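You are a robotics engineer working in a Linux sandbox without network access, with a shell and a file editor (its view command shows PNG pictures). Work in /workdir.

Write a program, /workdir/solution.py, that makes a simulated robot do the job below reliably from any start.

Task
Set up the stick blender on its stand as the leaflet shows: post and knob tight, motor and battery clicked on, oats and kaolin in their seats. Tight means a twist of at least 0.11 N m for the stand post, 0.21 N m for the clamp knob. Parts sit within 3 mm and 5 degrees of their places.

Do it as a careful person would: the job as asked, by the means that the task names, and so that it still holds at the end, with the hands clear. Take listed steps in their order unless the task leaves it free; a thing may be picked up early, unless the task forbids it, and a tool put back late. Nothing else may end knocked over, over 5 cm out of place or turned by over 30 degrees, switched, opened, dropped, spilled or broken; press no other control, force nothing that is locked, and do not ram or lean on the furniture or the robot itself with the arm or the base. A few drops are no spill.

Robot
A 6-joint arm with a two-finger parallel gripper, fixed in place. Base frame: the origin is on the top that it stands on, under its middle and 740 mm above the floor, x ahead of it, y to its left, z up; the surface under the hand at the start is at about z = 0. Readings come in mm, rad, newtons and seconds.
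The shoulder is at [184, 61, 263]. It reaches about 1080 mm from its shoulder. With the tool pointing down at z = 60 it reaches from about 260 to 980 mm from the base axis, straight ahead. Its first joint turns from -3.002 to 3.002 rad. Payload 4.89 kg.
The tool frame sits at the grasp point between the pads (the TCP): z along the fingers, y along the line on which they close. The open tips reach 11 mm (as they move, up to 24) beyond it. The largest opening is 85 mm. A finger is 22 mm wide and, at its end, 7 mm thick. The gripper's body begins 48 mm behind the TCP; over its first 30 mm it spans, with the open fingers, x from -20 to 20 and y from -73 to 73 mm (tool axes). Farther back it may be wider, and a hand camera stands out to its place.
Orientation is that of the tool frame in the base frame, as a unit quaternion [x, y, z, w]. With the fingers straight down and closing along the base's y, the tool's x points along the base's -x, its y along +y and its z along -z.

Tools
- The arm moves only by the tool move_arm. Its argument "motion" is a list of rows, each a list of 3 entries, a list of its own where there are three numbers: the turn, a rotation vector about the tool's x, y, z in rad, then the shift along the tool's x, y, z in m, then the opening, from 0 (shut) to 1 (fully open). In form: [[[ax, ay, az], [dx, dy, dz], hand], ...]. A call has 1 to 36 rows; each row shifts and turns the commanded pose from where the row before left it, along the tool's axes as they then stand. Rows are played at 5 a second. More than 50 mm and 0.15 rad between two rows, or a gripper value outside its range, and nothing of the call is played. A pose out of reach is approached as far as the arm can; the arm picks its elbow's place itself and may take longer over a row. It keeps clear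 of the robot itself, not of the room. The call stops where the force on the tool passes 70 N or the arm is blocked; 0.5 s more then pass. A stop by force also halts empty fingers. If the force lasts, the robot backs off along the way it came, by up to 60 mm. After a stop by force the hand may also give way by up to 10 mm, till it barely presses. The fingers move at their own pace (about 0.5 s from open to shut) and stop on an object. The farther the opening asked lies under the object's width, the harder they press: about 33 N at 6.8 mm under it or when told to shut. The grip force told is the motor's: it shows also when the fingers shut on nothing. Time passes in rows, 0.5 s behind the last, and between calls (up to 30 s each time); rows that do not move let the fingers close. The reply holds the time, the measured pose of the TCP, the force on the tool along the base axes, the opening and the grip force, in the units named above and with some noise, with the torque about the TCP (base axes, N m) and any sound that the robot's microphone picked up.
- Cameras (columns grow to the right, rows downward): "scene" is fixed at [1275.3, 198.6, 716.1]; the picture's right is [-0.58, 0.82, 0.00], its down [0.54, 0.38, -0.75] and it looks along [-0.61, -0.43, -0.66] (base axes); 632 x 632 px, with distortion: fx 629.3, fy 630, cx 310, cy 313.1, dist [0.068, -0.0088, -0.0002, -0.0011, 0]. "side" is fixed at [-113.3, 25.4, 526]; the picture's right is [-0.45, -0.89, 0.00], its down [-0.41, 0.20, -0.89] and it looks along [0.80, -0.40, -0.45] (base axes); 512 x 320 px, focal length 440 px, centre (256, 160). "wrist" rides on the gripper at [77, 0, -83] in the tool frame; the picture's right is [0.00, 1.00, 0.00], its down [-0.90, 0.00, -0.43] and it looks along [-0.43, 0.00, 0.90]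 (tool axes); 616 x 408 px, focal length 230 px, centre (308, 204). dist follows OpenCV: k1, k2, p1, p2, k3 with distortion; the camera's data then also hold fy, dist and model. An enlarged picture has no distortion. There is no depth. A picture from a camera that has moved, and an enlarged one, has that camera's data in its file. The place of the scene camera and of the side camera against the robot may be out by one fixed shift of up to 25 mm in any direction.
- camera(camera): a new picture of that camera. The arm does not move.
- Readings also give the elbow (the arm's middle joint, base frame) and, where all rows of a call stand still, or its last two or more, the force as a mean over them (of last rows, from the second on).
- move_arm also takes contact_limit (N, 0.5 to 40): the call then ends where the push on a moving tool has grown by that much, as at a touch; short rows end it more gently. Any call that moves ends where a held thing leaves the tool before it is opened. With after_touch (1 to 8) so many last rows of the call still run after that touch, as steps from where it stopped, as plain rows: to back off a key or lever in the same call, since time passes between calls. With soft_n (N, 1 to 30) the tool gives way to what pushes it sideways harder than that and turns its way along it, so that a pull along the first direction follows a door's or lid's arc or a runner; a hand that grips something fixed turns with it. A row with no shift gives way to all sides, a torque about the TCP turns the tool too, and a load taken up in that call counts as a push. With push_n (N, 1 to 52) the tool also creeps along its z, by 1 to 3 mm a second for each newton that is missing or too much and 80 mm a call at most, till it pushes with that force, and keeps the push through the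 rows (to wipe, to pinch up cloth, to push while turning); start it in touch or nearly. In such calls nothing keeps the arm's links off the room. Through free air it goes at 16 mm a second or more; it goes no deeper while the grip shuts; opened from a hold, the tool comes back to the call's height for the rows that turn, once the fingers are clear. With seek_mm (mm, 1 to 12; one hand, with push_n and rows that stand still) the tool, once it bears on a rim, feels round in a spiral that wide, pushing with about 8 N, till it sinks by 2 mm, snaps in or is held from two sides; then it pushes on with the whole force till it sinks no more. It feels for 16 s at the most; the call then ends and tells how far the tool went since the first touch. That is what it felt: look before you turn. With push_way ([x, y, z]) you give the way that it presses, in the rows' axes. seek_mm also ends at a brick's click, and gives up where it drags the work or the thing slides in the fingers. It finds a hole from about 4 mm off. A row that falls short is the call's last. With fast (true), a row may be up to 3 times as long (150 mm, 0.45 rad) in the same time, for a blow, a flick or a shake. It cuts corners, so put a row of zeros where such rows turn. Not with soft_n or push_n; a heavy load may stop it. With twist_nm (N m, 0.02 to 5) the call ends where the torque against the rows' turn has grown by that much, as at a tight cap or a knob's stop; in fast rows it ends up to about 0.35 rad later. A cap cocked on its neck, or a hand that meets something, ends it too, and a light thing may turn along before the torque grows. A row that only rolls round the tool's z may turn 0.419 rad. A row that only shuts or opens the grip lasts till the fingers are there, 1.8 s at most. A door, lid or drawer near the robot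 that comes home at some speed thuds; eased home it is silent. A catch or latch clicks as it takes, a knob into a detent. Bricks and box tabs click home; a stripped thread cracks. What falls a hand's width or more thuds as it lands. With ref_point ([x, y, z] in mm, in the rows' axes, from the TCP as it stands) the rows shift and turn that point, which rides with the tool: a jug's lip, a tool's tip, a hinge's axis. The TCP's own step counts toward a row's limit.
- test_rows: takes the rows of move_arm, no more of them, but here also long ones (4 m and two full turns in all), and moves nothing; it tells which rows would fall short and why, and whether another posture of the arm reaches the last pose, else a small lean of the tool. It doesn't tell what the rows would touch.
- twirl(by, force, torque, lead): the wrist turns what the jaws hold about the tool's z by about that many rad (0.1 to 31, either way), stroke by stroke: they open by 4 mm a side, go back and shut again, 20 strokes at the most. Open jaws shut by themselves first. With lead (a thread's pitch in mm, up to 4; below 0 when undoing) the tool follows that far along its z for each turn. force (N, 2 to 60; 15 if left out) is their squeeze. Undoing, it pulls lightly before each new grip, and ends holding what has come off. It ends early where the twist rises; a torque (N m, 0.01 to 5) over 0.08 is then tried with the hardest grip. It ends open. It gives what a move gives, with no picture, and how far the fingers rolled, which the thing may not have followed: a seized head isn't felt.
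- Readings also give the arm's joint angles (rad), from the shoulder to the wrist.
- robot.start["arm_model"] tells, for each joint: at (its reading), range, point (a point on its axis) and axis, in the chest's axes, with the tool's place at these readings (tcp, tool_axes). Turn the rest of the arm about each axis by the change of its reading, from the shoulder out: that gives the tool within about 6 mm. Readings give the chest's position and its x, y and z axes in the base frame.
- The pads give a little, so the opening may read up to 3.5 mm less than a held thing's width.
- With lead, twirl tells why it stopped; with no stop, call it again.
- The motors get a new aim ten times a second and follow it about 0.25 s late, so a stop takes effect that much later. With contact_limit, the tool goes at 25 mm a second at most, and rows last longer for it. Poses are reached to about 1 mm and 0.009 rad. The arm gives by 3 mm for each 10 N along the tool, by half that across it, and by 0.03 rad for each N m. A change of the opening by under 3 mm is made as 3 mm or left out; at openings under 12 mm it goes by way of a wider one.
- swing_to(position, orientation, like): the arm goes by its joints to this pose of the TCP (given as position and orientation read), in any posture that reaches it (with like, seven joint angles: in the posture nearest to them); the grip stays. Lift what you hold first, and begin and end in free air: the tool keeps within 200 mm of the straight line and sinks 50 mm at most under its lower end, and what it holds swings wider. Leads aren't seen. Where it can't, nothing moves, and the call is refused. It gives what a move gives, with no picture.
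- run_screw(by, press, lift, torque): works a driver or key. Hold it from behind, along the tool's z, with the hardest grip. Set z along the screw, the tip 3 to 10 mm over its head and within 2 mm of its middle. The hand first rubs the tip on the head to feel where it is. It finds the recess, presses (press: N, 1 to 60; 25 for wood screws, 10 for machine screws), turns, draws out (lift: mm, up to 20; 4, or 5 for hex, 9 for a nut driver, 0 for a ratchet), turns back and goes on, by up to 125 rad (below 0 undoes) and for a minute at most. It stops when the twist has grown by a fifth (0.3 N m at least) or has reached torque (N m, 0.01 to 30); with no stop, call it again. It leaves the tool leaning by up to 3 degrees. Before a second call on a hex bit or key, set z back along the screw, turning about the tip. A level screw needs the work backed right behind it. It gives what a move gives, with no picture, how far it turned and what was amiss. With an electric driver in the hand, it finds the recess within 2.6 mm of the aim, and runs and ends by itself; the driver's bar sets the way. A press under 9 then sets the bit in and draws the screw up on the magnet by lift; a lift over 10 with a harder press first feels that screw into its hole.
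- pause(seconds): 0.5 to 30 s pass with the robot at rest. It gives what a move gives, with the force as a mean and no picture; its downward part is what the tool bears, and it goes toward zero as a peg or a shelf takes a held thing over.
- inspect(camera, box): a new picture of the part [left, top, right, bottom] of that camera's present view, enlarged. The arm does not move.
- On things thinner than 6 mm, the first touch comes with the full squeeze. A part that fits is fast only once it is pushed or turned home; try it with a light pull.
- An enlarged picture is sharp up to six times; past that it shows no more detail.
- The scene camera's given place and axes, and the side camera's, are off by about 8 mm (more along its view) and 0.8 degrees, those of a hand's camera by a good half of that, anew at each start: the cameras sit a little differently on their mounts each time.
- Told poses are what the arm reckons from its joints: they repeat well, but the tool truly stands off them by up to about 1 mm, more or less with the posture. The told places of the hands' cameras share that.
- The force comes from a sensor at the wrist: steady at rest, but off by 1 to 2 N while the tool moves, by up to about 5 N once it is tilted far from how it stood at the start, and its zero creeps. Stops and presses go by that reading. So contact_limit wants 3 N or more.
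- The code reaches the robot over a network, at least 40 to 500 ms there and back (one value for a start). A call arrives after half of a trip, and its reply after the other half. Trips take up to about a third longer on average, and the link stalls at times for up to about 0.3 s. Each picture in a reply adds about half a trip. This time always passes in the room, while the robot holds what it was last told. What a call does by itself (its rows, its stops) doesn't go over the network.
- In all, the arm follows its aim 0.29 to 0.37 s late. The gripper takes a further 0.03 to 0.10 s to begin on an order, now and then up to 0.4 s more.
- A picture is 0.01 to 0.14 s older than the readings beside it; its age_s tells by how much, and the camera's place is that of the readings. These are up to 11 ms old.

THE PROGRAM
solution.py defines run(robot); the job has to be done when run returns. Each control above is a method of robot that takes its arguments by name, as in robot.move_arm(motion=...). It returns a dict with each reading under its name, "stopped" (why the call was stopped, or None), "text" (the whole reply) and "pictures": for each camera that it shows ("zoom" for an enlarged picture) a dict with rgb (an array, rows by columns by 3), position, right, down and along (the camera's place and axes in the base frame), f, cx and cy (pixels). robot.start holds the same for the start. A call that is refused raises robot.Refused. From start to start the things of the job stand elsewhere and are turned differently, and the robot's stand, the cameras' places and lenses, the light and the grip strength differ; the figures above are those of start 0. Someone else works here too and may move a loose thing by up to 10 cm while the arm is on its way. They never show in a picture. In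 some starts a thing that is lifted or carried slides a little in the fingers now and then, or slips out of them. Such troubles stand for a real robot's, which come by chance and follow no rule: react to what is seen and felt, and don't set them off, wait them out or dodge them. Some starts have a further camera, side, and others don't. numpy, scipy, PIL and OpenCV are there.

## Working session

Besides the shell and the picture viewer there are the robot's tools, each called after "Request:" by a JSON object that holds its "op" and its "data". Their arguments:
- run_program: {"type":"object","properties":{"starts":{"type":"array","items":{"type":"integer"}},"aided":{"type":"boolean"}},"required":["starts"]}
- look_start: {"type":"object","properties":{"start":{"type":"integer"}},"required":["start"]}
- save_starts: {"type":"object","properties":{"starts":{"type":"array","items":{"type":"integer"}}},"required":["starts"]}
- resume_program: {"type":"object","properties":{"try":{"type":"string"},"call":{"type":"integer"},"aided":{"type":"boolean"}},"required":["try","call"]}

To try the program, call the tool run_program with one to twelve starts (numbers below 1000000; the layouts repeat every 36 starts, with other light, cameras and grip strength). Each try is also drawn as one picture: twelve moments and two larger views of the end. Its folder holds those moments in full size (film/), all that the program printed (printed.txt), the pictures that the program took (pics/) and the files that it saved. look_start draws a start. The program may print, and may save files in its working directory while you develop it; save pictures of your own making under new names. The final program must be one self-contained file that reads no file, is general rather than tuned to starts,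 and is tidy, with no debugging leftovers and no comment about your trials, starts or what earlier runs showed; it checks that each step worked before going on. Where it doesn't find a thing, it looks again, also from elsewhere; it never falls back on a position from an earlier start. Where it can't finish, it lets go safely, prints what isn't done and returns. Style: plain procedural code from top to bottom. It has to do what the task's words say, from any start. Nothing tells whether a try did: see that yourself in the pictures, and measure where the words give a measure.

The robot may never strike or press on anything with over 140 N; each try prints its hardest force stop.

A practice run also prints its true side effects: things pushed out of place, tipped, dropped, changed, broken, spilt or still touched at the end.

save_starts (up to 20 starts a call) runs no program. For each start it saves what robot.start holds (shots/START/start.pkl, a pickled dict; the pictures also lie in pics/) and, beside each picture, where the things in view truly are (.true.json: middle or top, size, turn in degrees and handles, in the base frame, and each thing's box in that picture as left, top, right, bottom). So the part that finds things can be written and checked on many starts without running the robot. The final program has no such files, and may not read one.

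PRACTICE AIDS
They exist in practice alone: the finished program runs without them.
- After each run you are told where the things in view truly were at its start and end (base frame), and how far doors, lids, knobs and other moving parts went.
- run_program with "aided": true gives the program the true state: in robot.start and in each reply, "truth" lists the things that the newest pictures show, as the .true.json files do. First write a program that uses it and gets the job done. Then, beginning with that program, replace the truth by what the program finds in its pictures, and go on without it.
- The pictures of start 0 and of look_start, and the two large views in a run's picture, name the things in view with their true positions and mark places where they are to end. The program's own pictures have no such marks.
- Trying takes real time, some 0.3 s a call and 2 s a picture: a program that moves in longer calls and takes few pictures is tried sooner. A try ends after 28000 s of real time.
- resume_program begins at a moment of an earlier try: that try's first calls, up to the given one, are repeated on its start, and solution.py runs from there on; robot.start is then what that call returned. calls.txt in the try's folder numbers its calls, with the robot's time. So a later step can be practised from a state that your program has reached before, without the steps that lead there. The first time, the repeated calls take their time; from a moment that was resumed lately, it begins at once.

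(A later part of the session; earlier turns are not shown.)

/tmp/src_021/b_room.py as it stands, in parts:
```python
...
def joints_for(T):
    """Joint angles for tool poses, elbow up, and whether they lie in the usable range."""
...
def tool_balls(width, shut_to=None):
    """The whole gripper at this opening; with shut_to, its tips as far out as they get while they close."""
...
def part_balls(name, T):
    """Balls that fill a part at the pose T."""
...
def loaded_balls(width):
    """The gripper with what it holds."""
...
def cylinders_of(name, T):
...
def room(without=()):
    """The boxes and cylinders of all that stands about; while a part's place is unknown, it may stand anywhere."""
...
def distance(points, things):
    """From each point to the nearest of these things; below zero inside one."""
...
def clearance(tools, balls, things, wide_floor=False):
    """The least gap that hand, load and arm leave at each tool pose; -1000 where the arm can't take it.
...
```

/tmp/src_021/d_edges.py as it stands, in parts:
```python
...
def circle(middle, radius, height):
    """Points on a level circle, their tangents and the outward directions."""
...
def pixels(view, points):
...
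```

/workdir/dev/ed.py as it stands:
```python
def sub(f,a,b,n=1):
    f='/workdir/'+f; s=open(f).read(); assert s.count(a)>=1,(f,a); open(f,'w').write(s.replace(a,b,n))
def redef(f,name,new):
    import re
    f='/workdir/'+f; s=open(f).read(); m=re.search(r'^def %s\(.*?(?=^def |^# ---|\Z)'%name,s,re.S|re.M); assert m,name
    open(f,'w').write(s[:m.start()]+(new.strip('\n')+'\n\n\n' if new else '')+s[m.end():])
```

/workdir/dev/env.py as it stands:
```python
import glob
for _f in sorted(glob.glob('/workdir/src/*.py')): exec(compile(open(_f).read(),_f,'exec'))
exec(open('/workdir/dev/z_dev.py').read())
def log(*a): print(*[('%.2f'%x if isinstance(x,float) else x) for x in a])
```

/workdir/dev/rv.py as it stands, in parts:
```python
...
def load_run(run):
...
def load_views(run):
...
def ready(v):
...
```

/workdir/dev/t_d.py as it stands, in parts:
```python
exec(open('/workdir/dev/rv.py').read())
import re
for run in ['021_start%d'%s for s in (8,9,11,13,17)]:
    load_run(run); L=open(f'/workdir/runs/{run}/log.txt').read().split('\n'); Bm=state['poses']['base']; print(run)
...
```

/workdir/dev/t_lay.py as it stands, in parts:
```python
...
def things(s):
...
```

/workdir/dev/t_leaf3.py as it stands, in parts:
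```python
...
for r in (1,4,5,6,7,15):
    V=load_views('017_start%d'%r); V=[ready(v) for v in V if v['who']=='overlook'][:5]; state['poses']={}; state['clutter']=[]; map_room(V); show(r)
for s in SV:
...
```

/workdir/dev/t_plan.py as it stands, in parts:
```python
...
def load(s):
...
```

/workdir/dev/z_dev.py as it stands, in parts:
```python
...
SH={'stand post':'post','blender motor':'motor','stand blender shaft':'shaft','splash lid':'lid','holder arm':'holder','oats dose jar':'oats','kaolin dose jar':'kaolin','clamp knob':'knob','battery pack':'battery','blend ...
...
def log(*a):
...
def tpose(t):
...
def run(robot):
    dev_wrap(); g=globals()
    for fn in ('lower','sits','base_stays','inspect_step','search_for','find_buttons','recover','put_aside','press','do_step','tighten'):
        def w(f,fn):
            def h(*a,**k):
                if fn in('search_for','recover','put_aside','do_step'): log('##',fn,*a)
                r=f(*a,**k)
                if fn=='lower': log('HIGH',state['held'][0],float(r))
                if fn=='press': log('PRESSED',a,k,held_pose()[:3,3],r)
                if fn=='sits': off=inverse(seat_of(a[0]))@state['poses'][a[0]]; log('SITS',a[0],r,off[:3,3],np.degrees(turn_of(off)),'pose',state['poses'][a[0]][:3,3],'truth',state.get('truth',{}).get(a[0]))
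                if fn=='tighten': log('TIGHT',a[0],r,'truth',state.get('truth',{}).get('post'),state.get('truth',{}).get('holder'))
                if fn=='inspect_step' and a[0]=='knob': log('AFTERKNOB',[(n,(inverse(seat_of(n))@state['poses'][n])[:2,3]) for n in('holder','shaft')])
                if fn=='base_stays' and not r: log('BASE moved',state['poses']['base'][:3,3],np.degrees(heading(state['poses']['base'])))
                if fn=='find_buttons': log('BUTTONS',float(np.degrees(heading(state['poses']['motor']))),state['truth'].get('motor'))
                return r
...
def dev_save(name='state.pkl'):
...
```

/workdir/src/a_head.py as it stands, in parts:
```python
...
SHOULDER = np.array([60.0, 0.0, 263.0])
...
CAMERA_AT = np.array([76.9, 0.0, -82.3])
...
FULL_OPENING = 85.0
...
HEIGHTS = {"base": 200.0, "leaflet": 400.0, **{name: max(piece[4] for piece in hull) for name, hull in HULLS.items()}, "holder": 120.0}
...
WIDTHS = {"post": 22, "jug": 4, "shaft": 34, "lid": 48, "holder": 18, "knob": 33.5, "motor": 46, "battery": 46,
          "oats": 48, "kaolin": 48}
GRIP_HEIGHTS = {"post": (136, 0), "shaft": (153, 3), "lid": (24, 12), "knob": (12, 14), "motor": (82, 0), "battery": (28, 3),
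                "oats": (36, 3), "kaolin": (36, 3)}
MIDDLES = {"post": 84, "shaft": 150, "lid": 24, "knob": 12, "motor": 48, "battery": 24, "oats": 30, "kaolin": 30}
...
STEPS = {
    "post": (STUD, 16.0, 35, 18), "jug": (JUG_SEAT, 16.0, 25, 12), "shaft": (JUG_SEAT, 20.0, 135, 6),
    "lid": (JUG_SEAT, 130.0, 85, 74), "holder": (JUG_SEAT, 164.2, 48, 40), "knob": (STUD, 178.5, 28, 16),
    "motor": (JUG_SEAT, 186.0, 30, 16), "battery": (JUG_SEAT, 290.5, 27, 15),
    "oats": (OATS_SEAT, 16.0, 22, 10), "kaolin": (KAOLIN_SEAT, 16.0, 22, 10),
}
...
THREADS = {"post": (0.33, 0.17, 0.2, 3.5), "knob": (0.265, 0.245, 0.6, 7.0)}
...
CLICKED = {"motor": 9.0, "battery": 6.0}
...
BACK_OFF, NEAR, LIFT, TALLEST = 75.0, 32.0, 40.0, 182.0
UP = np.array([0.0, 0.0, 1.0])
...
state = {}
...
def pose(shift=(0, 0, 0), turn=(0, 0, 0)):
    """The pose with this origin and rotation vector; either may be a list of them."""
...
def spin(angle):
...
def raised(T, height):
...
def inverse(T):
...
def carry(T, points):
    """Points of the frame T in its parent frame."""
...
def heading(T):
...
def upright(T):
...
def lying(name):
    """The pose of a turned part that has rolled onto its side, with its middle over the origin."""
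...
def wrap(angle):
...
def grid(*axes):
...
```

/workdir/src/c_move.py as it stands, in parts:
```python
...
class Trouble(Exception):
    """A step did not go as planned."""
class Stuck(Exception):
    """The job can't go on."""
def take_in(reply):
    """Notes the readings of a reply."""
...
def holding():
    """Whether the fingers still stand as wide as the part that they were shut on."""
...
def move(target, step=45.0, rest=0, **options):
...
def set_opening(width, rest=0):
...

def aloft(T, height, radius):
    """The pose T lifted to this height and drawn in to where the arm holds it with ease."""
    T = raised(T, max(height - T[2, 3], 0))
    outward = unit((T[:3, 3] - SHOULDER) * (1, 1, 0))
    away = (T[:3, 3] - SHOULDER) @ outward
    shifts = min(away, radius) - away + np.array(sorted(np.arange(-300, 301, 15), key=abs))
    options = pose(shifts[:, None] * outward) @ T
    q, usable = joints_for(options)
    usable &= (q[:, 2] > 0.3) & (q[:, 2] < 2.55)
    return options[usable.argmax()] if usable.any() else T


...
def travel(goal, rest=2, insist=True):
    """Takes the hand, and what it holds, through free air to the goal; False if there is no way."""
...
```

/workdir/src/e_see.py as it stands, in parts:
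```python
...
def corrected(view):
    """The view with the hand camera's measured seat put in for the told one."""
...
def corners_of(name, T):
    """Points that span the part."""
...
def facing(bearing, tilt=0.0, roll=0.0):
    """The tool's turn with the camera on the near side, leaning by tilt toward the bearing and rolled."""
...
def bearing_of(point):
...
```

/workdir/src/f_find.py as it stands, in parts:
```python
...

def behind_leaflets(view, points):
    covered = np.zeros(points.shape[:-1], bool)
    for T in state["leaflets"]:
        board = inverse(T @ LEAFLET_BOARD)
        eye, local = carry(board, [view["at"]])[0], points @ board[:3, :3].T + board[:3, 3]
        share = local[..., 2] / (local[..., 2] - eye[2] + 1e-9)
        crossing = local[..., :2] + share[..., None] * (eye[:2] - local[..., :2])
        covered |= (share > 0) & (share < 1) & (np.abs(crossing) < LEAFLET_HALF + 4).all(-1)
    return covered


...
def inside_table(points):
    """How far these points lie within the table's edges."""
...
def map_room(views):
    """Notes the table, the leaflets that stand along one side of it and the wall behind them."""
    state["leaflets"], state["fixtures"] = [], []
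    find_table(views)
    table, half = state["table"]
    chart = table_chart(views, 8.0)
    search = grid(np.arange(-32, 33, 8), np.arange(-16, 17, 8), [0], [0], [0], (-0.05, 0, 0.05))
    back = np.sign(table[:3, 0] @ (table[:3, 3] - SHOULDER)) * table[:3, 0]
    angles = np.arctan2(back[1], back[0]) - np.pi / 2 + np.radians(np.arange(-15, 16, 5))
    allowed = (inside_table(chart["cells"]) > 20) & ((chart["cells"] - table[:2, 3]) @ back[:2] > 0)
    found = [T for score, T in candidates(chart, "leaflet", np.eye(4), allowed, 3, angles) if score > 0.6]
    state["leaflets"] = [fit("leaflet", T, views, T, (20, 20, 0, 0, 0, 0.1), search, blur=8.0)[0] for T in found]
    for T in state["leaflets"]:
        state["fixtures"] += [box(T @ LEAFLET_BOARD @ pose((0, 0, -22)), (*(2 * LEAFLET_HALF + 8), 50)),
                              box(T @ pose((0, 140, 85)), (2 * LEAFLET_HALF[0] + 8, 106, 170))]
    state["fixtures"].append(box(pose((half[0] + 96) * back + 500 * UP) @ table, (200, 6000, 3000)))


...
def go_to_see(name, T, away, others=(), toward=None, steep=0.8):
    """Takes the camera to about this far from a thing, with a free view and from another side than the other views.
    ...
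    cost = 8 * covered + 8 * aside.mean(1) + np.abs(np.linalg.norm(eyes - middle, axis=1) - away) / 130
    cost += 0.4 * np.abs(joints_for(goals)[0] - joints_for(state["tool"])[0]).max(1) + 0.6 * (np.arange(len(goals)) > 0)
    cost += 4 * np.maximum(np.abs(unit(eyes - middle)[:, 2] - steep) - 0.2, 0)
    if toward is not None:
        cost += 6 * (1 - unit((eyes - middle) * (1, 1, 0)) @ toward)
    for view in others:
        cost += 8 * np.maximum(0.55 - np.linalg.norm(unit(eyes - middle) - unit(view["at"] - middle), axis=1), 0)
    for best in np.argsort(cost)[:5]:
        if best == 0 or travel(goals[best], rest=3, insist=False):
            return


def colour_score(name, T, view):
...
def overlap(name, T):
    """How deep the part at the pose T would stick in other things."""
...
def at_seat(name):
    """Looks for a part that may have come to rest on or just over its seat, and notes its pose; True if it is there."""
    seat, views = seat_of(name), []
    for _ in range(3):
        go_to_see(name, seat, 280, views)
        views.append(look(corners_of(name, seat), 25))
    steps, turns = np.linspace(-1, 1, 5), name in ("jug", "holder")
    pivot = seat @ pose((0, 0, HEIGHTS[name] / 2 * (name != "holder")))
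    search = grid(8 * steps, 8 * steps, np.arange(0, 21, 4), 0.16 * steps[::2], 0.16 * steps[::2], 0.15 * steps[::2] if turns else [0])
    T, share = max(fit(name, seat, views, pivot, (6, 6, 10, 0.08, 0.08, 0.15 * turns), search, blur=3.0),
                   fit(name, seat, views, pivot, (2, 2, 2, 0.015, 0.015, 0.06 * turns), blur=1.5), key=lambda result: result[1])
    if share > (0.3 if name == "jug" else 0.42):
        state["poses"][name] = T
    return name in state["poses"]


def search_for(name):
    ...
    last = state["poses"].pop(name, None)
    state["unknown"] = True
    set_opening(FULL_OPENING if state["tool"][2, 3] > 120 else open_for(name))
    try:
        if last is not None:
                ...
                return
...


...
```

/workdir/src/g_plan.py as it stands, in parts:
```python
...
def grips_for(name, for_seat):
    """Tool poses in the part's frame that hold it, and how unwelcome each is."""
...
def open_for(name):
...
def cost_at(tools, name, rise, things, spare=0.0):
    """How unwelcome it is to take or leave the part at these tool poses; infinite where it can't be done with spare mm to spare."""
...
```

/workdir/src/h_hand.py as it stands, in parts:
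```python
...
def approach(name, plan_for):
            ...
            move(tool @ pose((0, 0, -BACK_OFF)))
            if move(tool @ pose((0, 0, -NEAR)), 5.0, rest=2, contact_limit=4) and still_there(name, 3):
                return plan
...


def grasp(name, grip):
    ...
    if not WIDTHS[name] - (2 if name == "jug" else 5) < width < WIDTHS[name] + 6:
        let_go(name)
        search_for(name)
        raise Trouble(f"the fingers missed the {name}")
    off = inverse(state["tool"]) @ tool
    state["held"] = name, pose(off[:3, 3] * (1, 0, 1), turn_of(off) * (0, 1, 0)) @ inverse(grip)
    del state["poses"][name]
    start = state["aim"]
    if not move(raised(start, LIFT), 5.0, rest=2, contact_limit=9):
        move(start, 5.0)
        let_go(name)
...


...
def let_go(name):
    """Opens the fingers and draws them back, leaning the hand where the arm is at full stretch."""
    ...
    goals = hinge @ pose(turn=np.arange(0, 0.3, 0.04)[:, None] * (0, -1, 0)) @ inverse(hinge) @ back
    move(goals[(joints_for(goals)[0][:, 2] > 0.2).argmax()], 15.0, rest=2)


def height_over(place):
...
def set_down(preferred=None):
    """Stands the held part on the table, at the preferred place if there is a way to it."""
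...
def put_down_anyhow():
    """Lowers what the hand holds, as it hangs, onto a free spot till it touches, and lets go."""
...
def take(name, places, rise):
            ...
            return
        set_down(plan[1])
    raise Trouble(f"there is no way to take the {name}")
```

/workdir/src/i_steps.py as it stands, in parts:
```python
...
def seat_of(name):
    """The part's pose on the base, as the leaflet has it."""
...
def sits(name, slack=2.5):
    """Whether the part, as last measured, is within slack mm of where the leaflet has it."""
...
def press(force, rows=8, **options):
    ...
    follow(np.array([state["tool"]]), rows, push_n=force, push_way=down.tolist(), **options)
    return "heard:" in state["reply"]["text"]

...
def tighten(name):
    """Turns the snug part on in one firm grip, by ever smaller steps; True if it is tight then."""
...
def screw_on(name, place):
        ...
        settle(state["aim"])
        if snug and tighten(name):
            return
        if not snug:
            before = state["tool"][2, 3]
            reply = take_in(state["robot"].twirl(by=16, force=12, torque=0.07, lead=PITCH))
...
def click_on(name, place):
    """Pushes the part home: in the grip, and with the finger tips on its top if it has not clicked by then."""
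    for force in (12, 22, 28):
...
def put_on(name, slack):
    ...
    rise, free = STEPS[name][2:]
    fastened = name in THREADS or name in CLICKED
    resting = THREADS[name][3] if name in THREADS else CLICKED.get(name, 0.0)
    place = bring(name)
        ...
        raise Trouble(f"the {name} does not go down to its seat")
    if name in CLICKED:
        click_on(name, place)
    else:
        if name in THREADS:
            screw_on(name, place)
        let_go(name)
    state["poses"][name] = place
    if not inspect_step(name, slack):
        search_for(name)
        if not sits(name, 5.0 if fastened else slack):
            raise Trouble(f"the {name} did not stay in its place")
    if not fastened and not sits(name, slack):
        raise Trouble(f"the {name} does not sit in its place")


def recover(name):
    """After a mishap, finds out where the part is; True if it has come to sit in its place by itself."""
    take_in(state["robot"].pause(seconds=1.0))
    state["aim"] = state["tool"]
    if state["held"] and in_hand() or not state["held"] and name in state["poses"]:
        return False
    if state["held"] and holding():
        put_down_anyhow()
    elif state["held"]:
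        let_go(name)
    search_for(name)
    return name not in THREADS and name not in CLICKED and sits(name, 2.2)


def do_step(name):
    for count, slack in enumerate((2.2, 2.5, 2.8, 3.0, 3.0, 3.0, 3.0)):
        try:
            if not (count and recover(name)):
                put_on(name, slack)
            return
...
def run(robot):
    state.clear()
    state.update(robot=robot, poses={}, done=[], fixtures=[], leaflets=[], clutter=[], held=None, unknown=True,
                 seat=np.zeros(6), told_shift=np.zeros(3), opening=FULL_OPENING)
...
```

```bash
cd /workdir; cat > /tmp/e2.py <<'E'
exec(open('/workdir/dev/ed.py').read())
sub('src/f_find.py','''    set_opening(FULL_OPENING if state["tool"][2, 3] > 120 else open_for(name))
''','')
sub('src/f_find.py','''        if best == 0 or travel(goals[best], rest=3, insist=False):
            return
''','''        if best == 0 or travel(goals[best], rest=3, insist=False):
            break
    open_wide()
''')
sub('src/f_find.py','''    seat, views = seat_of(name), []
    for _ in range(3):
        go_to_see(name, seat, 280, views)
        views.append(look(corners_of(name, seat), 25))
''','''    seat, views = seat_of(name), []
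    state["poses"][name] = raised(seat, 8)
    for _ in range(3):
        go_to_see(name, seat, 280, views)
        views.append(look(corners_of(name, seat), 25))
    del state["poses"][name]
''')
sub('src/c_move.py','''def aloft(''','''def open_wide():
    """Takes the empty fingers out of the camera's sight, if there is room for it."""
    if not state["held"] and state["opening"] < FULL_OPENING:
        if clearance(state["tool"][None], tool_balls(FULL_OPENING), room(without=("unknown",)))[0] > 8:
            set_opening(FULL_OPENING, rest=1)


def aloft(''')
sub('src/h_hand.py','''.argmax()], 15.0, rest=2)
''','''.argmax()], 15.0, rest=2)
    open_wide()
''')
sub('src/h_hand.py','set_down(plan[1])','set_down(plan[1])')
sub('src/i_steps.py','''    return "heard:" in state["reply"]["text"]''','''    return "heard:" in state["reply"]["text"] and "thud" not in state["reply"]["text"]''')
sub('src/i_steps.py','''    fastened = name in THREADS or name in CLICKED
''','')
sub('src/i_steps.py','''    if name in CLICKED:
        click_on(name, place)
    else:
        if name in THREADS:
            screw_on(name, place)
        let_go(name)
    state["poses"][name] = place
    if not inspect_step(name, slack):
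        search_for(name)
        if not sits(name, 5.0 if fastened else slack):
            raise Trouble(f"the {name} did not stay in its place")
    if not fastened and not sits(name, slack):
        raise Trouble(f"the {name} does not sit in its place")
''','''    if name in THREADS:
        screw_on(name, place)
    elif name in CLICKED:
        click_on(name, place)
    else:
        let_go(name)
    state["poses"][name] = place
    if not inspect_step(name, slack):
        search_for(name)
    if not sits(name, 6.0 if name in state["fastened"] else slack):
        raise Trouble(f"the {name} does not sit in its place")
''')
sub('src/i_steps.py','''        if snug and tighten(name):
            return
''','''        if snug and tighten(name):
            state["fastened"].add(name)
            return let_go(name)
''')
sub('src/i_steps.py','''    let_go(name)
    if clicked:
        return
    tips =''','''    let_go(name)
    if not clicked:
        push_home(name, place)
    state["fastened"].add(name)


def push_home(name, place):
    """Presses on the part's top with the shut fingers."""
    tips =''')
sub('src/i_steps.py','''    """Pushes the part home: in the grip, and with the finger tips on its top if it has not clicked by then."""''','''    """Pushes the held part home, ever harder, till it clicks."""''')
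redef('src/i_steps.py','recover','''
def recover(name):
    """After a mishap, finds out where the part is; True if it sits in its place after all."""
    take_in(state["robot"].pause(seconds=1.0))
    state["aim"] = state["tool"]
    if state["held"] and in_hand():
        return False
    if name in state["poses"] and name not in state["fastened"]:
        return False
    if state["held"] and holding():
        put_down_anyhow()
    elif state["held"]:
        let_go(name)
    search_for(name)
    if name in state["fastened"] and sits(name, 6.0):
        return True
    state["fastened"].discard(name)
    return name not in THREADS and name not in CLICKED and sits(name, 2.2)
''')
sub('src/i_steps.py','done=[], ','done=[], fastened=set(), ')
sub('dev/z_dev.py',"'base_stays','inspect_step','search_for','find_buttons','recover','put_aside'","'follow_base','stand_stays','at_seat','push_home','put_down_anyhow','inspect_step','search_for','find_buttons','recover','set_down'")
sub('dev/z_dev.py',"('search_for','recover','put_aside','do_step'): log('##',fn,*a)","('search_for','recover','set_down','do_step','push_home','put_down_anyhow'): log('##',fn,*[x for x in a if isinstance(x,str)])\n                if fn=='follow_base': B0=state['poses']['base']")
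sub('dev/z_dev.py',"log('HIGH',state['held'][0],float(r))","log('HIGH',state['held'][0],float(height_over(a[0])))\n                if fn=='at_seat' or fn=='stand_stays' and not r: log('##',fn,a[0],r)")
sub('dev/z_dev.py',"if fn=='base_stays' and not r:","if fn=='follow_base' and B0 is not state['poses']['base']:")
sub('dev/z_dev.py',"state['truth'].get('motor')","state.get('truth',{}).get('motor')")
E
python3 /tmp/e2.py; grep -h "fit measure" runs/021_start*/log.txt | awk '{n=$4; s=$6; if(!(n in m)||s<m[n])m[n]=s; t[n]+=s; c[n]++} END{for(n in m) printf "%s min %.2f mean %.2f; ",n,m[n],t[n]/c[n]}'
cat > dev/dry.py <<'E'
# dry.py first last : kinematic dry run of the job on shuffled layouts
exec(open('/workdir/dev/rv.py').read())
import sys,time
RUNS=['017_start%d'%s for s in(1,4,5,6,7,15)]+['021_start%d'%s for s in(8,9,10,11,13,16,17,40,43,51)]
def layout(run):
    f=f'/tmp/lay_{run}.pkl'
    if not os.path.exists(f):
        V=load_views(run); P=[v['poses'] for v in V if len(v['poses'])==11][0]
        pickle.dump(({k:state[k] for k in('fixtures','leaflets','clutter','table')},P),open(f,'wb'))
    return pickle.load(open(f,'rb'))
class Fake:
    Refused=KeyError
    def __init__(s,T): s.T=T; s.w=85.; s.rows=0; s.obj=None
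    def reply(s): return dict(position=s.T[:3,3],orientation=Rotation.from_matrix(s.T[:3,:3]).as_quat(),grip_width=s.w,stopped=None,text='',time_s=s.rows/5,torque=np.zeros(3))
    def pause(s,**k): return s.reply()
    def move_arm(s,motion,**k):
        r=None
        for turn,shift,o in motion:
            assert np.linalg.norm(turn)<0.15 and np.linalg.norm(shift)<0.05
            U=s.T@pose(np.array(shift)*1000,turn); s.rows+=1
            if 'contact_limit' in k and state['held'] and state.get('floor') is not None and (U@state['held'][1])[2,3]<state['floor'] and U[2,3]<s.T[2,3]:
                s.T=raised(U,state['floor']-(U@state['held'][1])[2,3]); r=s.reply(); r['stopped']='touch'; return r
            q,ok=joints_for(U)
            if not ok and q[2]<0.01: EV.append('reach')
            s.T=U; s.w=max(o*85,WIDTHS[state['cur']] if o*85<WIDTHS[state['cur']] and state.get('tips') is None else 0)
        return s.reply()
EV=[]
def look(*a,**k): return {'at':carry(state['tool'],[CAMERA_AT])[0]}
def in_hand(l=6):
    n,h=state['held']
    if state.pop('fresh',0): state['held']=n,pose(rng.normal(0,1,3)*(1,0.3,1),rng.normal(0,0.02,3)*(0.3*(n in('jug','holder')),1,2*(n=='jug')))@h
    return True
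_g=grasp
def grasp(n,g): state['fresh']=1; state['floor']=None; EV.append('g'); _g(n,g)
def still_there(n,l): state['poses'][n]=pose((*rng.normal(0,0.4,2),0))@state['poses'][n]; return True
def stand_stays(n): return True
def find_buttons():
    T=state['poses']['motor']; vs=[]
    for _ in range(2): go_to_see('motor',T,260,vs,steep=0.5); vs.append(look())
    if np.linalg.norm(vs[0]['at']-vs[1]['at'])<1: EV.append('nosee')
    if state.get('bt') is None or np.linalg.norm(state['bt']-T[:3,3])>5: state['poses']['motor']=pose(T[:3,3])@spin(rng.uniform(0,7)); state['bt']=T[:3,3]
def inspect_step(n,s): v=[look()]; go_to_see(n,state['poses'][n],280,v); return True
_l=lower
def lower(p,r,f=6.,e=0.): state['floor']=p[2,3]+e; _l(p,r,f,e); state['floor']=None
def press(f,rows=8,**k): return True
def screw_on(n,place):
    state['held'],state['poses'][n]=None,place
    over=pose(place[:3,3]+sum(GRIP_HEIGHTS[n])*UP)@facing(bearing_of(place[:3,3]))
    if not joints_for(raised(over,THREADS[n][3]))[1]: EV.append('screwreach')
    move(over@spin(heading(inverse(over)@state['tool']))); state['fastened'].add(n); let_go(n)
_d=detours
def detours(*a):
    EV.append('D'); yield from _d(*a)
def search_for(n): raise Stuck('search')
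_p=print
def print(*a): EV.append('!'+str(a[0]))
for seed in range(int(sys.argv[1]),int(sys.argv[2])):
    rng=np.random.default_rng(seed); run=RUNS[seed%16]; fix,P=layout(run); state.clear(); state.update(fix); EV.clear()
    state.update(poses=dict(P),done=[],fastened=set(),held=None,unknown=False,opening=85.,cur='post')
    if seed>=16:
        names=[n for n in P if n!='base']; spots=[carry(P[n],[(0,40*(n=='holder'),MIDDLES.get(n,0))])[0]*(1,1,0) for n in names]; state['poses']={'base':P['base']}
        for n in sorted(names,key=lambda n:-HEIGHTS[n]*(n in('post','motor'))-300*(n=='jug')-100*(n in('lid','holder'))):
            for k in range(3000):
                rest=lying(n) if n in('post','motor') and not upright(P[n]) else pose((0,-40*(n=='holder'),0))
                T=pose(spots[rng.integers(10)]+(*rng.normal(0,12+k/20,2),0))@spin(rng.uniform(0,7))@rest
                if overlap(n,T)<-14 and inside_table(part_balls(n,T)[:,:3]).min()>15 and 360<np.linalg.norm(T[:2,3]-SHOULDER[:2])<910: break
            state['poses'][n]=T
    R=Fake(pose((385,-357,444))@facing(-0.8)); state['robot']=R; take_in(R.reply()); state['aim']=state['tool']; t0=time.process_time(); out=[]
    for n in STEPS:
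        state['cur']=n; EV.clear()
        try: do_step(n); state['done'].append(n)
        except (Trouble,Stuck) as e: EV.append('FAIL '+str(e))
        ev=[e for e in dict.fromkeys(EV) if e!='g']; g=EV.count('g')
        if ev or g>1+(n in('post','motor')): out.append(f"{n}[{g} {' '.join(ev)}]")
        if n not in state['done']: dev_save(f'/tmp/dry_{seed}.pkl'); break
    _p(seed,run,'rows',R.rows,'cpu %.0f'%(time.process_time()-t0),*out,flush=True)
E
export OMP_NUM_THREADS=1; (timeout 560 python3 dev/dry.py 0 8 > /tmp/d1.txt 2>&1 &  timeout 560 python3 dev/dry.py 8 16 > /tmp/d2.txt 2>&1; wait); cat /tmp/d1.txt /tmp/d2.txt | cut -c1-260
```

```text
battery min 0.64 mean 0.70; shaft min 0.65 mean 0.76; oats min 0.71 mean 0.75; lid min 0.57 mean 0.70; kaolin min 0.65 mean 0.73; motor min 0.66 mean 0.73; knob min 0.63 mean 0.69; holder min 0.67 mean 0.76; jug min 0.66 mean 0.71; post min 0.75 mean 0.81; 0 017_start1 rows 1626 cpu 16 jug[2 ]
Traceback (most recent call last):
  File "/workdir/dev/dry.py", line 58, in <module>
    rng=np.random.default_rng(seed); run=RUNS[seed%16]; fix,P=layout(run); state.clear(); state.update(fix); EV.clear()
                                                              ~~~~~~^^^^^
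  File "/workdir/dev/dry.py", line 8, in layout
    V=load_views(run); P=[v['poses'] for v in V if len(v['poses'])==11][0]
                         ~~~~~~~~~~~~~~~~~~~~~~~~~~~~~~~~~~~~~~~~~~~~~~^^^
IndexError: list index out of range
8 021_start10 rows 1575 cpu 22 motor[2 D]
9 021_start11 rows 1528 cpu 22 post[2 D]
10 021_start13 rows 1537 cpu 18
11 021_start16 rows 1658 cpu 17 jug[2 ] motor[2 D]
12 021_start17 rows 1522 cpu 14
13 021_start40 rows 1523 cpu 18 motor[2 D]
Traceback (most recent call last):
  File "/workdir/dev/dry.py", line 58, in <module>
    rng=np.random.default_rng(seed); run=RUNS[seed%16]; fix,P=layout(run); state.clear(); state.update(fix); EV.clear()
                                                              ~~~~~~^^^^^
  File "/workdir/dev/dry.py", line 8, in layout
    V=load_views(run); P=[v['poses'] for v in V if len(v['poses'])==11][0]
                         ~~~~~~~~~~~~~~~~~~~~~~~~~~~~~~~~~~~~~~~~~~~~~~^^^
IndexError: list index out of range
```

```bash
cd /workdir; python3 - <<'E'
exec(open('/workdir/dev/ed.py').read())
sub('dev/dry.py',"P=[v['poses'] for v in V if len(v['poses'])==11][0]","P=([v['poses'] for v in V if len(v['poses'])==11]+[state['poses']])[0]")
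sub('dev/dry.py',"in(1,4,5,6,7,15)]","in(1,1,5,6,7,15)]")
E
export OMP_NUM_THREADS=1; (timeout 570 python3 dev/dry.py 2 8 > /tmp/d1.txt 2>&1; timeout 400 python3 dev/dry.py 16 32 >> /tmp/d1.txt 2>&1 ) &  (timeout 560 python3 dev/dry.py 14 16 > /tmp/d2.txt 2>&1; timeout 480 python3 dev/dry.py 32 52 >> /tmp/d2.txt 2>&1); wait; cat /tmp/d1.txt /tmp/d2.txt | cut -c1-260 | sed -E 's/ rows [0-9]+ cpu [0-9]+//; s/0.._start/s/' | tr '\n' ';'
```

```text
Still running in the background as job /tmp/bash_jobs.1000/e286fc856c26 (pid 29940).
```

```bash
cat /tmp/bash_jobs.1000/e286fc856c26/stdout
```

```text
2 s5;3 s6;4 s7 jug[2 ] knob[0 !there is no way to take the knob; trying again FAIL the knob could not be put on];5 s15 lid[1 D] motor[1 D !there is no room to put the motor down; trying again FAIL the motor could not be put on];6 s8 knob[1 D] motor[3 ];7 s9;16 s1 post[3 ];17 s1 post[3 ] holder[0 !there is no way to take the holder; trying again FAIL the holder could not be put on];18 s5 post[3 ];19 s6;20 s7 kaolin[0 !there is no way to take the kaolin; trying again FAIL the kaolin could not be put on];21 s15 holder[0 !there is no way to take the holder; trying again FAIL the holder could not be put on];22 s8 post[1 D !there is no free way for the arm; trying again FAIL the post could not be put on];23 s9 post[2 D] lid[1 D] battery[1 D];24 s10 motor[3 D];25 s11;26 s13;27 s16;28 s17 post[3 D];29 s40;30 s43 post[2 D] holder[0 !there is no way to take the holder; trying again FAIL the holder could not be put on];31 s51 shaft[1 D] holder[0 !there is no way to take the holder; trying again FAIL the holder could not be put on];14 s43 jug[2 ] knob[0 !there is no way to take the knob; trying again FAIL the knob could not be put on];15 s51 lid[1 D] motor[1 D !there is no room to put the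 motor down; trying again FAIL the motor could not be put on];32 s1;33 s1 post[2 D] motor[2 D];34 s5;35 s6;36 s7 post[2 D] oats[1 D] kaolin[0 !there is no way to take the kaolin; trying again FAIL the kaolin could not be put on];37 s15 post[2 D] motor[3 ] kaolin[0 !there is no way to take the kaolin; trying again FAIL the kaolin could not be put on];38 s8 holder[0 !there is no way to take the holder; trying again FAIL the holder could not be put on];39 s9 lid[1 D];40 s10 post[2 D];41 s11 post[1 D !there is no free way for the arm; trying again FAIL the post could not be put on];42 s13 post[0 !there is no way to take the post; trying again FAIL the post could not be put on];43 s16 battery[1 D];44 s17;45 s40 motor[3 ];46 s43 knob[0 !there is no way to take the knob; trying again FAIL the knob could not be put on];47 s51 motor[3 ] battery[2 D] oats[1 D];48 s1 post[2 D];49 s1;50 s5;51 s6;
```

```bash
cd /workdir; cat > dev/t_e.py <<'E'
exec(open('/workdir/dev/rv.py').read())
import sys
def ld(s):
    st=pickle.load(open(f'/tmp/dry_{s}.pkl','rb')); state.clear(); state.update(st); state['reply']={'time_s':0,'grip_width':45}; return st['cur']
for s in sys.argv[1:]:
    n=ld(s)
    if state['held']: print(s,n,'held',state['tool'][:3,3],state['tool'][:3,2],joints_for(state['tool'])[0],clearance(state['tool'][None],loaded_balls(45),room())); continue
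    T=state['poses'][n]; th=room(without=(n,)); mid=carry(T,[(0,46*(n=='holder'),MIDDLES.get(n,0))])[0]
    g,c=grips_for(n,True); tools=T@g; balls=tool_balls(open_for(n),WIDTHS[n])
    f=lambda th:np.isfinite(cost_at(tools,n,LIFT,th,2.)).sum()
    nb=sorted((round(float(distance(mid[None],([],cylinders_of(k,U)))[0])),k) for k,U in state['poses'].items() if k not in(n,'base'))[:3]
    print(s,n,mid.round(),'R%.0f'%np.linalg.norm(mid[:2]-SHOULDER[:2]),'ok',f(th),'nofix',f((th[0][:2],th[1])),'nocyl',f((th[0],[])),'none',f(([],[])),'bestgap %.1f'%clearance(tools,balls,th,True).max(),'fix %.0f'%distance(mid[None],(state['fixtures'],[]))[0],'base %.0f'%distance(mid[None],(th[0][-1:],[]))[0],nb,'clut %.0f'%distance(mid[None],([],state['clutter']))[0],'tool',state['tool'][:3,3].round())
E
python3 dev/t_e.py 4 14 46 17 21 30 31 38 20 36 37 42 5 15 22 41
```

```text
4 knob [ 648. -637.   12.] R867 ok 0 nofix 336 nocyl 0 none 336 bestgap -20.6 fix 32 base 219 [(216, 'oats'), (317, 'post'), (349, 'jug')] clut 10000 tool [ 752. -372.  331.]
14 knob [ 648. -638.   12.] R868 ok 0 nofix 334 nocyl 0 none 334 bestgap -18.6 fix 35 base 219 [(217, 'oats'), (317, 'post'), (349, 'jug')] clut 10000 tool [ 753. -372.  331.]
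46 knob [ 637. -628.   12.] R853 ok 0 nofix 358 nocyl 0 none 358 bestgap -15.7 fix 47 base 213 [(213, 'kaolin'), (214, 'oats'), (318, 'post')] clut 10000 tool [ 824. -239.  335.]
17 holder [ 978. -221.    0.] R944 ok 0 nofix 0 nocyl 8 none 8 bestgap -0.5 fix 281 base 89 [(49, 'kaolin'), (117, 'jug'), (138, 'shaft')] clut 10000 tool [ 795. -407.  311.]
21 holder [-131. -638.    0.] R666 ok 0 nofix 2 nocyl 0 none 8 bestgap -11.9 fix 82 base 227 [(157, 'motor'), (328, 'jug'), (362, 'lid')] clut 10000 tool [ 221. -688.  307.]
30 holder [ 462. -514.    0.] R653 ok 0 nofix 20 nocyl 0 none 20 bestgap -3.1 fix 65 base 252 [(177, 'battery'), (249, 'motor'), (276, 'kaolin')] clut 10000 tool [ 857. -235.  332.]
31 holder [-112. -656.    0.] R678 ok 0 nofix 4 nocyl 0 none 12 bestgap -25.5 fix 63 base 206 [(161, 'battery'), (223, 'motor'), (310, 'jug')] clut 10000 tool [ 222. -687.  307.]
38 holder [ 824. -113.    0.] R773 ok 0 nofix 0 nocyl 20 none 20 bestgap -1.4 fix 332 base 69 [(27, 'battery'), (84, 'jug'), (85, 'kaolin')] clut 10000 tool [ 770. -349.  311.]
20 kaolin [ 640. -631.   30.] R857 ok 0 nofix 440 nocyl 0 none 440 bestgap -17.3 fix 39 base 216 [(318, 'oats'), (318, 'post'), (345, 'jug')] clut 10000 tool [ 681. -354.  229.]
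36 kaolin [ 635. -622.   30.] R847 ok 0 nofix 456 nocyl 0 none 456 bestgap -15.2 fix 45 base 208 [(311, 'oats'), (315, 'post'), (339, 'jug')] clut 10000 tool [ 666. -400.  203.]
37 kaolin [-123. -640.   30.] R665 ok 0 nofix 138 nocyl 0 none 327 bestgap 2.9 fix 84 base 218 [(255, 'oats'), (316, 'jug'), (344, 'lid')] clut 10000 tool [ 268. -729.  194.]
42 post [ 477. -206.   13.] R465 ok 0 nofix 0 nocyl 0 none 0 bestgap -195.4 fix 231 base 131 [(40, 'jug'), (59, 'lid'), (125, 'kaolin')] clut 10000 tool [ 385. -357.  444.]
5 motor held [ 401.73 -681.14   73.04] [ 0.42  0.35 -0.84] [-1.43  0.99  1.09  1.74  1.09 -1.73] [12.05]
15 motor held [ 402.45 -681.03   73.04] [ 0.42  0.35 -0.84] [-1.43  0.99  1.09  1.74  1.09 -1.72] [12.64]
22 post [580.  40.  84.] R522 ok 588 nofix 588 nocyl 588 none 588 bestgap 119.1 fix 475 base 236 [(125, 'motor'), (128, 'lid'), (221, 'holder')] clut 10000 tool [625. 118.  83.]
41 post [ 520. -220.   84.] R510 ok 582 nofix 582 nocyl 582 none 582 bestgap 87.4 fix 285 base 120 [(87, 'kaolin'), (99, 'battery'), (103, 'lid')] clut 10000 tool [ 599. -175.  123.]
```

```bash
cd /workdir; cat > /tmp/v.py <<'E'
exec(open('/workdir/dev/t_lay.py').read().split("if __name__")[0])
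V=load_views('021_start43'); k=[v for v in V if v['who']=='confirm' and np.linalg.norm(v['at'][:2]-(600,-560))<200]
ov=[v for v in V if v['who']=='overlook']; ims=[]
for v in [min(ov,key=lambda v:np.linalg.norm(pixels(corrected(v),np.array([[648.,-637,0]]))[0]-v['middle'])),k[0]]:
    v=ready(v); im=v['rgb'][:,:,::-1].copy()
    for Ti,h in state['fixtures'][:-1]:
        c=carry(inverse(Ti),grid(*[(-a,a) for a in h]))
        for i in range(8):
            for j in(1,2,4):
                if i<i^j:
                    P=np.linspace(c[i],c[i^j],60); P=P[((P-v['at'])@v['axes'][:,2]>20)&(P[:,2]>-1)]
                    for u in pixels(v,P): cv2.circle(im,(int(u[0]),int(u[1])),1,(0,0,255),-1)
    ims.append(im)
cv2.imwrite('/tmp/m.png',np.hstack(ims))
print([(n,t['centre'],t.get('size'),t['yaw'],t.get('tilt')) for n,t in things(7).items() if n not in SH]); print([(L[:2,3].round(),np.degrees(heading(L)).round()) for L in state['leaflets']])
E
python3 /tmp/v.py
```

```text
[('letter a block', [355.0, -183.0, 12.0], [14.0, 20.0, 24.0], 180.0, 0), ('letter t block', [300.0, -183.0, 12.0], [14.0, 20.0, 24.0], 180.0, 0), ('letter n block', [355.0, -248.0, 12.0], [14.0, 20.0, 24.0], -90.0, 0), ('letter l block', [300.0, -248.0, 12.0], [14.0, 20.0, 24.0], 0.0, 0)]
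[(array([ 904., -477.]), np.float64(178.0)), (array([ 182., -422.]), np.float64(180.0)), (array([-160., -500.]), np.float64(173.0))]
```

View /tmp/m.png

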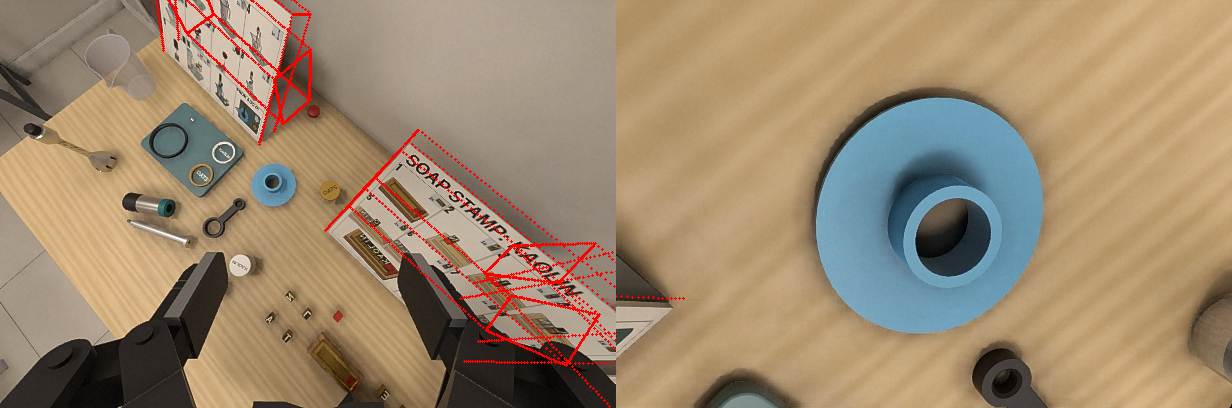

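```bash
cd /workdir; cat > /tmp/v.py <<'E'
exec(open('/workdir/dev/t_lay.py').read().split("if __name__")[0])
V=load_views('021_start43'); T,h=state['table']; print(T[:2,3],np.degrees(heading(T)),h)
K=np.array([[690.,-620,40]]); ims=[]
c=[corrected(v) for v in V]; c=[v for v in c if (np.abs(pixels(v,K)[0]-v['middle'])<v['middle']-25).all() and (K[0]-v['at'])@v['axes'][:,2]>0]
for v in c: print(v['who'],v['at'].round(),round(v['f']),end='; ')
for v in sorted(c,key=lambda v:v['at'][0])[:1]+sorted(c,key=lambda v:v['at'][1])[:3]:
    v=ready(v); u=pixels(v,K)[0]; s=np.linalg.norm(K[0]-v['at'])/v['f']; z=s/0.8
    ims.append(cv2.warpAffine(v['rgb'][:,:,::-1],np.array([[z,0,250-z*u[0]],[0,z,200-z*u[1]]]),(500,400),flags=cv2.INTER_CUBIC))
cv2.imwrite('/tmp/m.png',np.vstack([np.hstack(ims[:2]),np.hstack(ims[2:])]))
E
python3 /tmp/v.py
```

```text
[ 277.2  -297.63] 89.75 [398.12 899.18]
overlook [608. -33. 572.] 230; overlook [ 540. -153.  590.] 230; overlook [ 394. -351.  588.] 230; overlook [ 229. -390.  584.] 230; measure_base [ 809. -146.  313.] 427; confirm [ 501. -622.  327.] 1174; 
```

View /tmp/m.png

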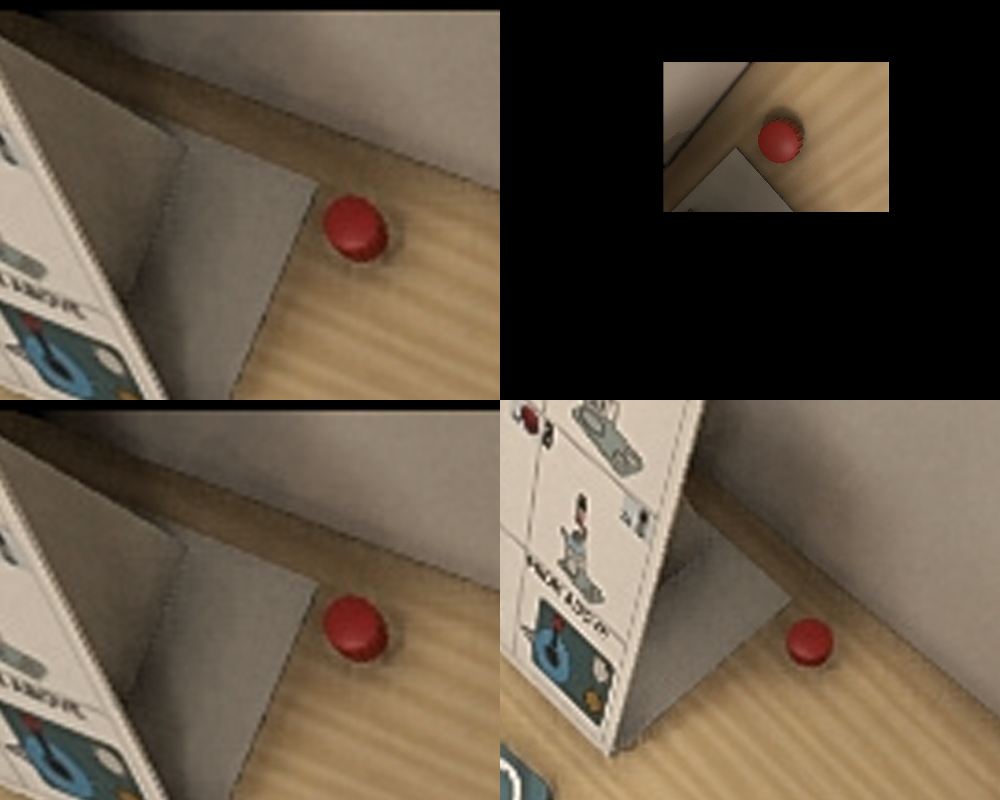

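```bash
cd /workdir; cat > /tmp/v.py <<'E'
exec(open('/workdir/dev/t_lay.py').read().split("if __name__")[0])
V=load_views('021_start43'); K=np.array([[690.,-620,40]])
v=corrected([v for v in V if v['who']=='overlook' and v['at'][0]<240 and v['at'][0]>220][0]); u=pixels(v,K)[0]; z=np.linalg.norm(K[0]-v['at'])/v['f']/0.8; L=state['leaflets'][0]
for p in [(317,186),(185,148),(130,302),(232,398),(165,398),(357,235),(400,160)]:
    q=(np.array(p)-(250,200))/z+u; ray=v['axes']@np.r_[(q-v['middle'])/v['f'],1]; P=v['at']-ray*v['at'][2]/ray[2]; print(p,P.round(),carry(inverse(L),[P])[0].round())
print(carry(inverse(L),[(648,-637,0)]))
for r in ['017_start%d'%s for s in(1,5,6,7,15)]+['021_start%d'%s for s in(8,9,10,11,13,16,17,40,43,51)]:
    load_run(r); T,h=state['table']; print(r[4:],h.round(),[(*carry(inverse(T),[L[:3,3]])[0][:2].round().astype(int).tolist(),int(np.degrees(wrap(heading(L)-heading(T))))) for L in state['leaflets']])
E
python3 /tmp/v.py; python3 dev/mont.py /tmp/m.png 2 632 shots/7/pics/000_scene.png shots/15/pics/000_scene.png
```

```text
(317, 186) [ 688. -660.    0.] [210. 190.   0.]
(185, 148) [ 774. -653.    0.] [125. 181.   0.]
(130, 302) [ 772. -551.    0.] [130.  78.   0.]
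(232, 398) [ 691. -517.    0.] [212.  47.   0.]
(165, 398) [ 730. -502.    0.] [173.  31.   0.]
(357, 235) [ 654. -640.    0.] [245. 171.   0.]
(400, 160) [ 645. -693.    0.] [252. 225.   0.]
[[250.75 168.27   0.  ]]
start1 [400. 542.] [(-210, -164, 90), (-132, 449, 89)]
start5 [400. 625.] [(-199, -251, 90), (-360, 389, -78), (-343, -540, 37)]
start6 [400. 725.] [(-207, -369, 90), (-355, 248, -69)]
start7 [399. 662.] [(-179, -389, 88), (-121, 327, 89)]
start15 [400. 535.] [(-204, -165, 90), (-356, 429, -73), (-328, -454, 35)]
start8 [400. 574.] [(-203, -211, 90), (-123, 419, 90)]
start9 [397. 581.] [(-196, -209, 89), (-123, 413, 90)]
start10 [400. 917.] [(-196, -546, 90), (-121, 75, 89), (-197, 500, 90)]
start11 [400. 824.] [(-200, -428, 89), (-123, 169, 89)]
start13 [400. 530.] [(-199, -172, 88), (-125, 464, 90)]
start16 [400. 880.] [(-195, -487, 92), (-125, 115, 89), (-198, 525, 89)]
start17 [400. 792.] [(-202, -424, 90), (-121, 205, 89)]
start40 [397. 827.] [(-195, -462, 90), (-122, 166, 89)]
start43 [398. 899.] [(-176, -627, 88), (-125, 95, 90), (-204, 437, 83)]
start51 [399. 486.] [(-205, -117, 90), (-123, 494, 90)]
```

View /tmp/m.png

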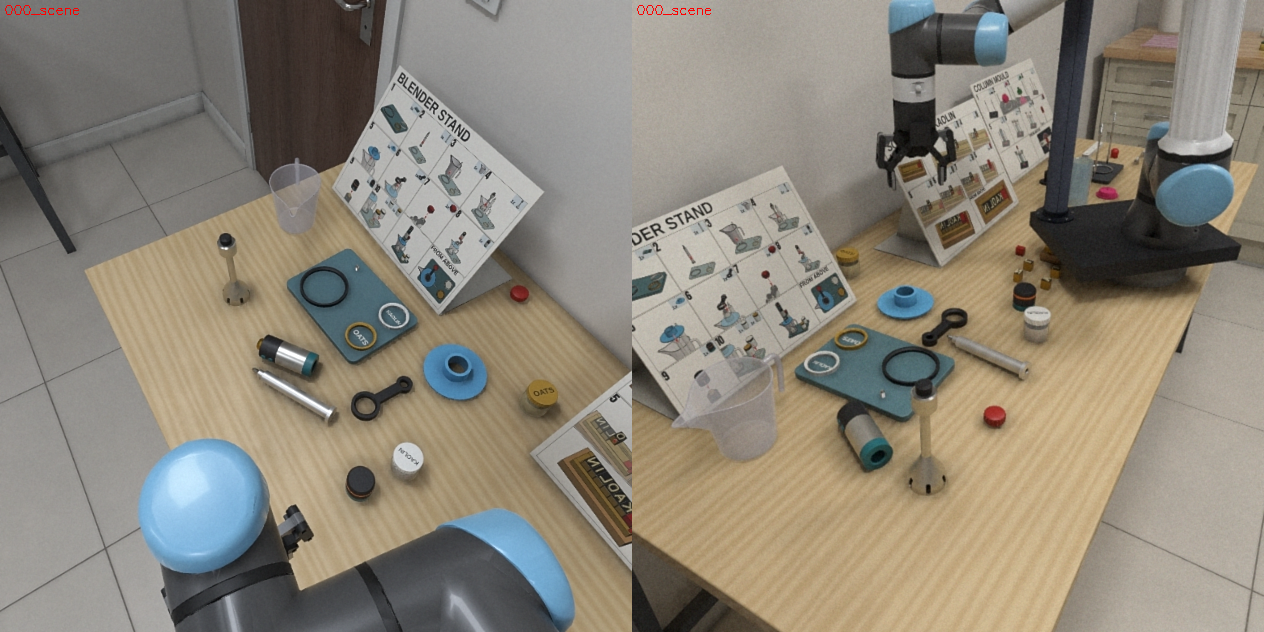

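```bash
cd /workdir; cat > /tmp/v.py <<'E'
exec(open('/workdir/dev/t_lay.py').read().split("if __name__")[0])
import matplotlib; matplotlib.use('Agg')
E
cat > /tmp/v.py <<'E'
exec(open('/workdir/dev/t_lay.py').read().split("if __name__")[0])
im=np.full((700,1200,3),255,np.uint8); col={'post':(120,120,120),'motor':(0,120,0),'shaft':(0,200,200),'lid':(255,120,0),'holder':(0,0,0),'oats':(0,160,220),'kaolin':(200,180,180),'knob':(0,0,255),'battery':(160,0,160),'jug':(255,180,255)}
gaps=[]
for s in range(24):
    t=things(s); P={SH[n]:tpose(x) for n,x in t.items() if n in SH}; B=P['base']
    for n,x in t.items():
        if n in SH and SH[n]!='base':
            p=carry(inverse(B),[x['centre']])[0]; u=(int(600+p[0]*1.1),int(280-p[1]*1.1)); cv2.circle(im,u,7,col[SH[n]],-1); cv2.putText(im,SH[n][0]+str(s),(u[0]+7,u[1]),0,0.33,(0,0,0))
    state.update(poses=P,fixtures=[],clutter=[],unknown=False)
    gaps.append(min((round(-float(overlap(n,T))),n) for n,T in P.items() if n!='base' and n!='post'))
    p=carry(inverse(B),[SHOULDER])[0]; cv2.putText(im,'R',(int(600+p[0]*.5),int(280-p[1]*.5)),0,0.4,(0,0,255))
cv2.rectangle(im,(600-129,280-93),(600+129,280+93),(0,0,0)); cv2.imwrite('/tmp/m.png',im); print(gaps)
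E
python3 /tmp/v.py
```

```text
[(-2, 'lid'), (15, 'lid'), (25, 'holder'), (34, 'battery'), (30, 'holder'), (20, 'lid'), (29, 'lid'), (20, 'motor'), (18, 'knob'), (35, 'battery'), (24, 'knob'), (33, 'kaolin'), (-1, 'lid'), (27, 'battery'), (33, 'holder'), (15, 'holder'), (39, 'battery'), (22, 'oats'), (12, 'battery'), (33, 'jug'), (35, 'kaolin'), (32, 'holder'), (45, 'knob'), (-9, 'holder')]
```

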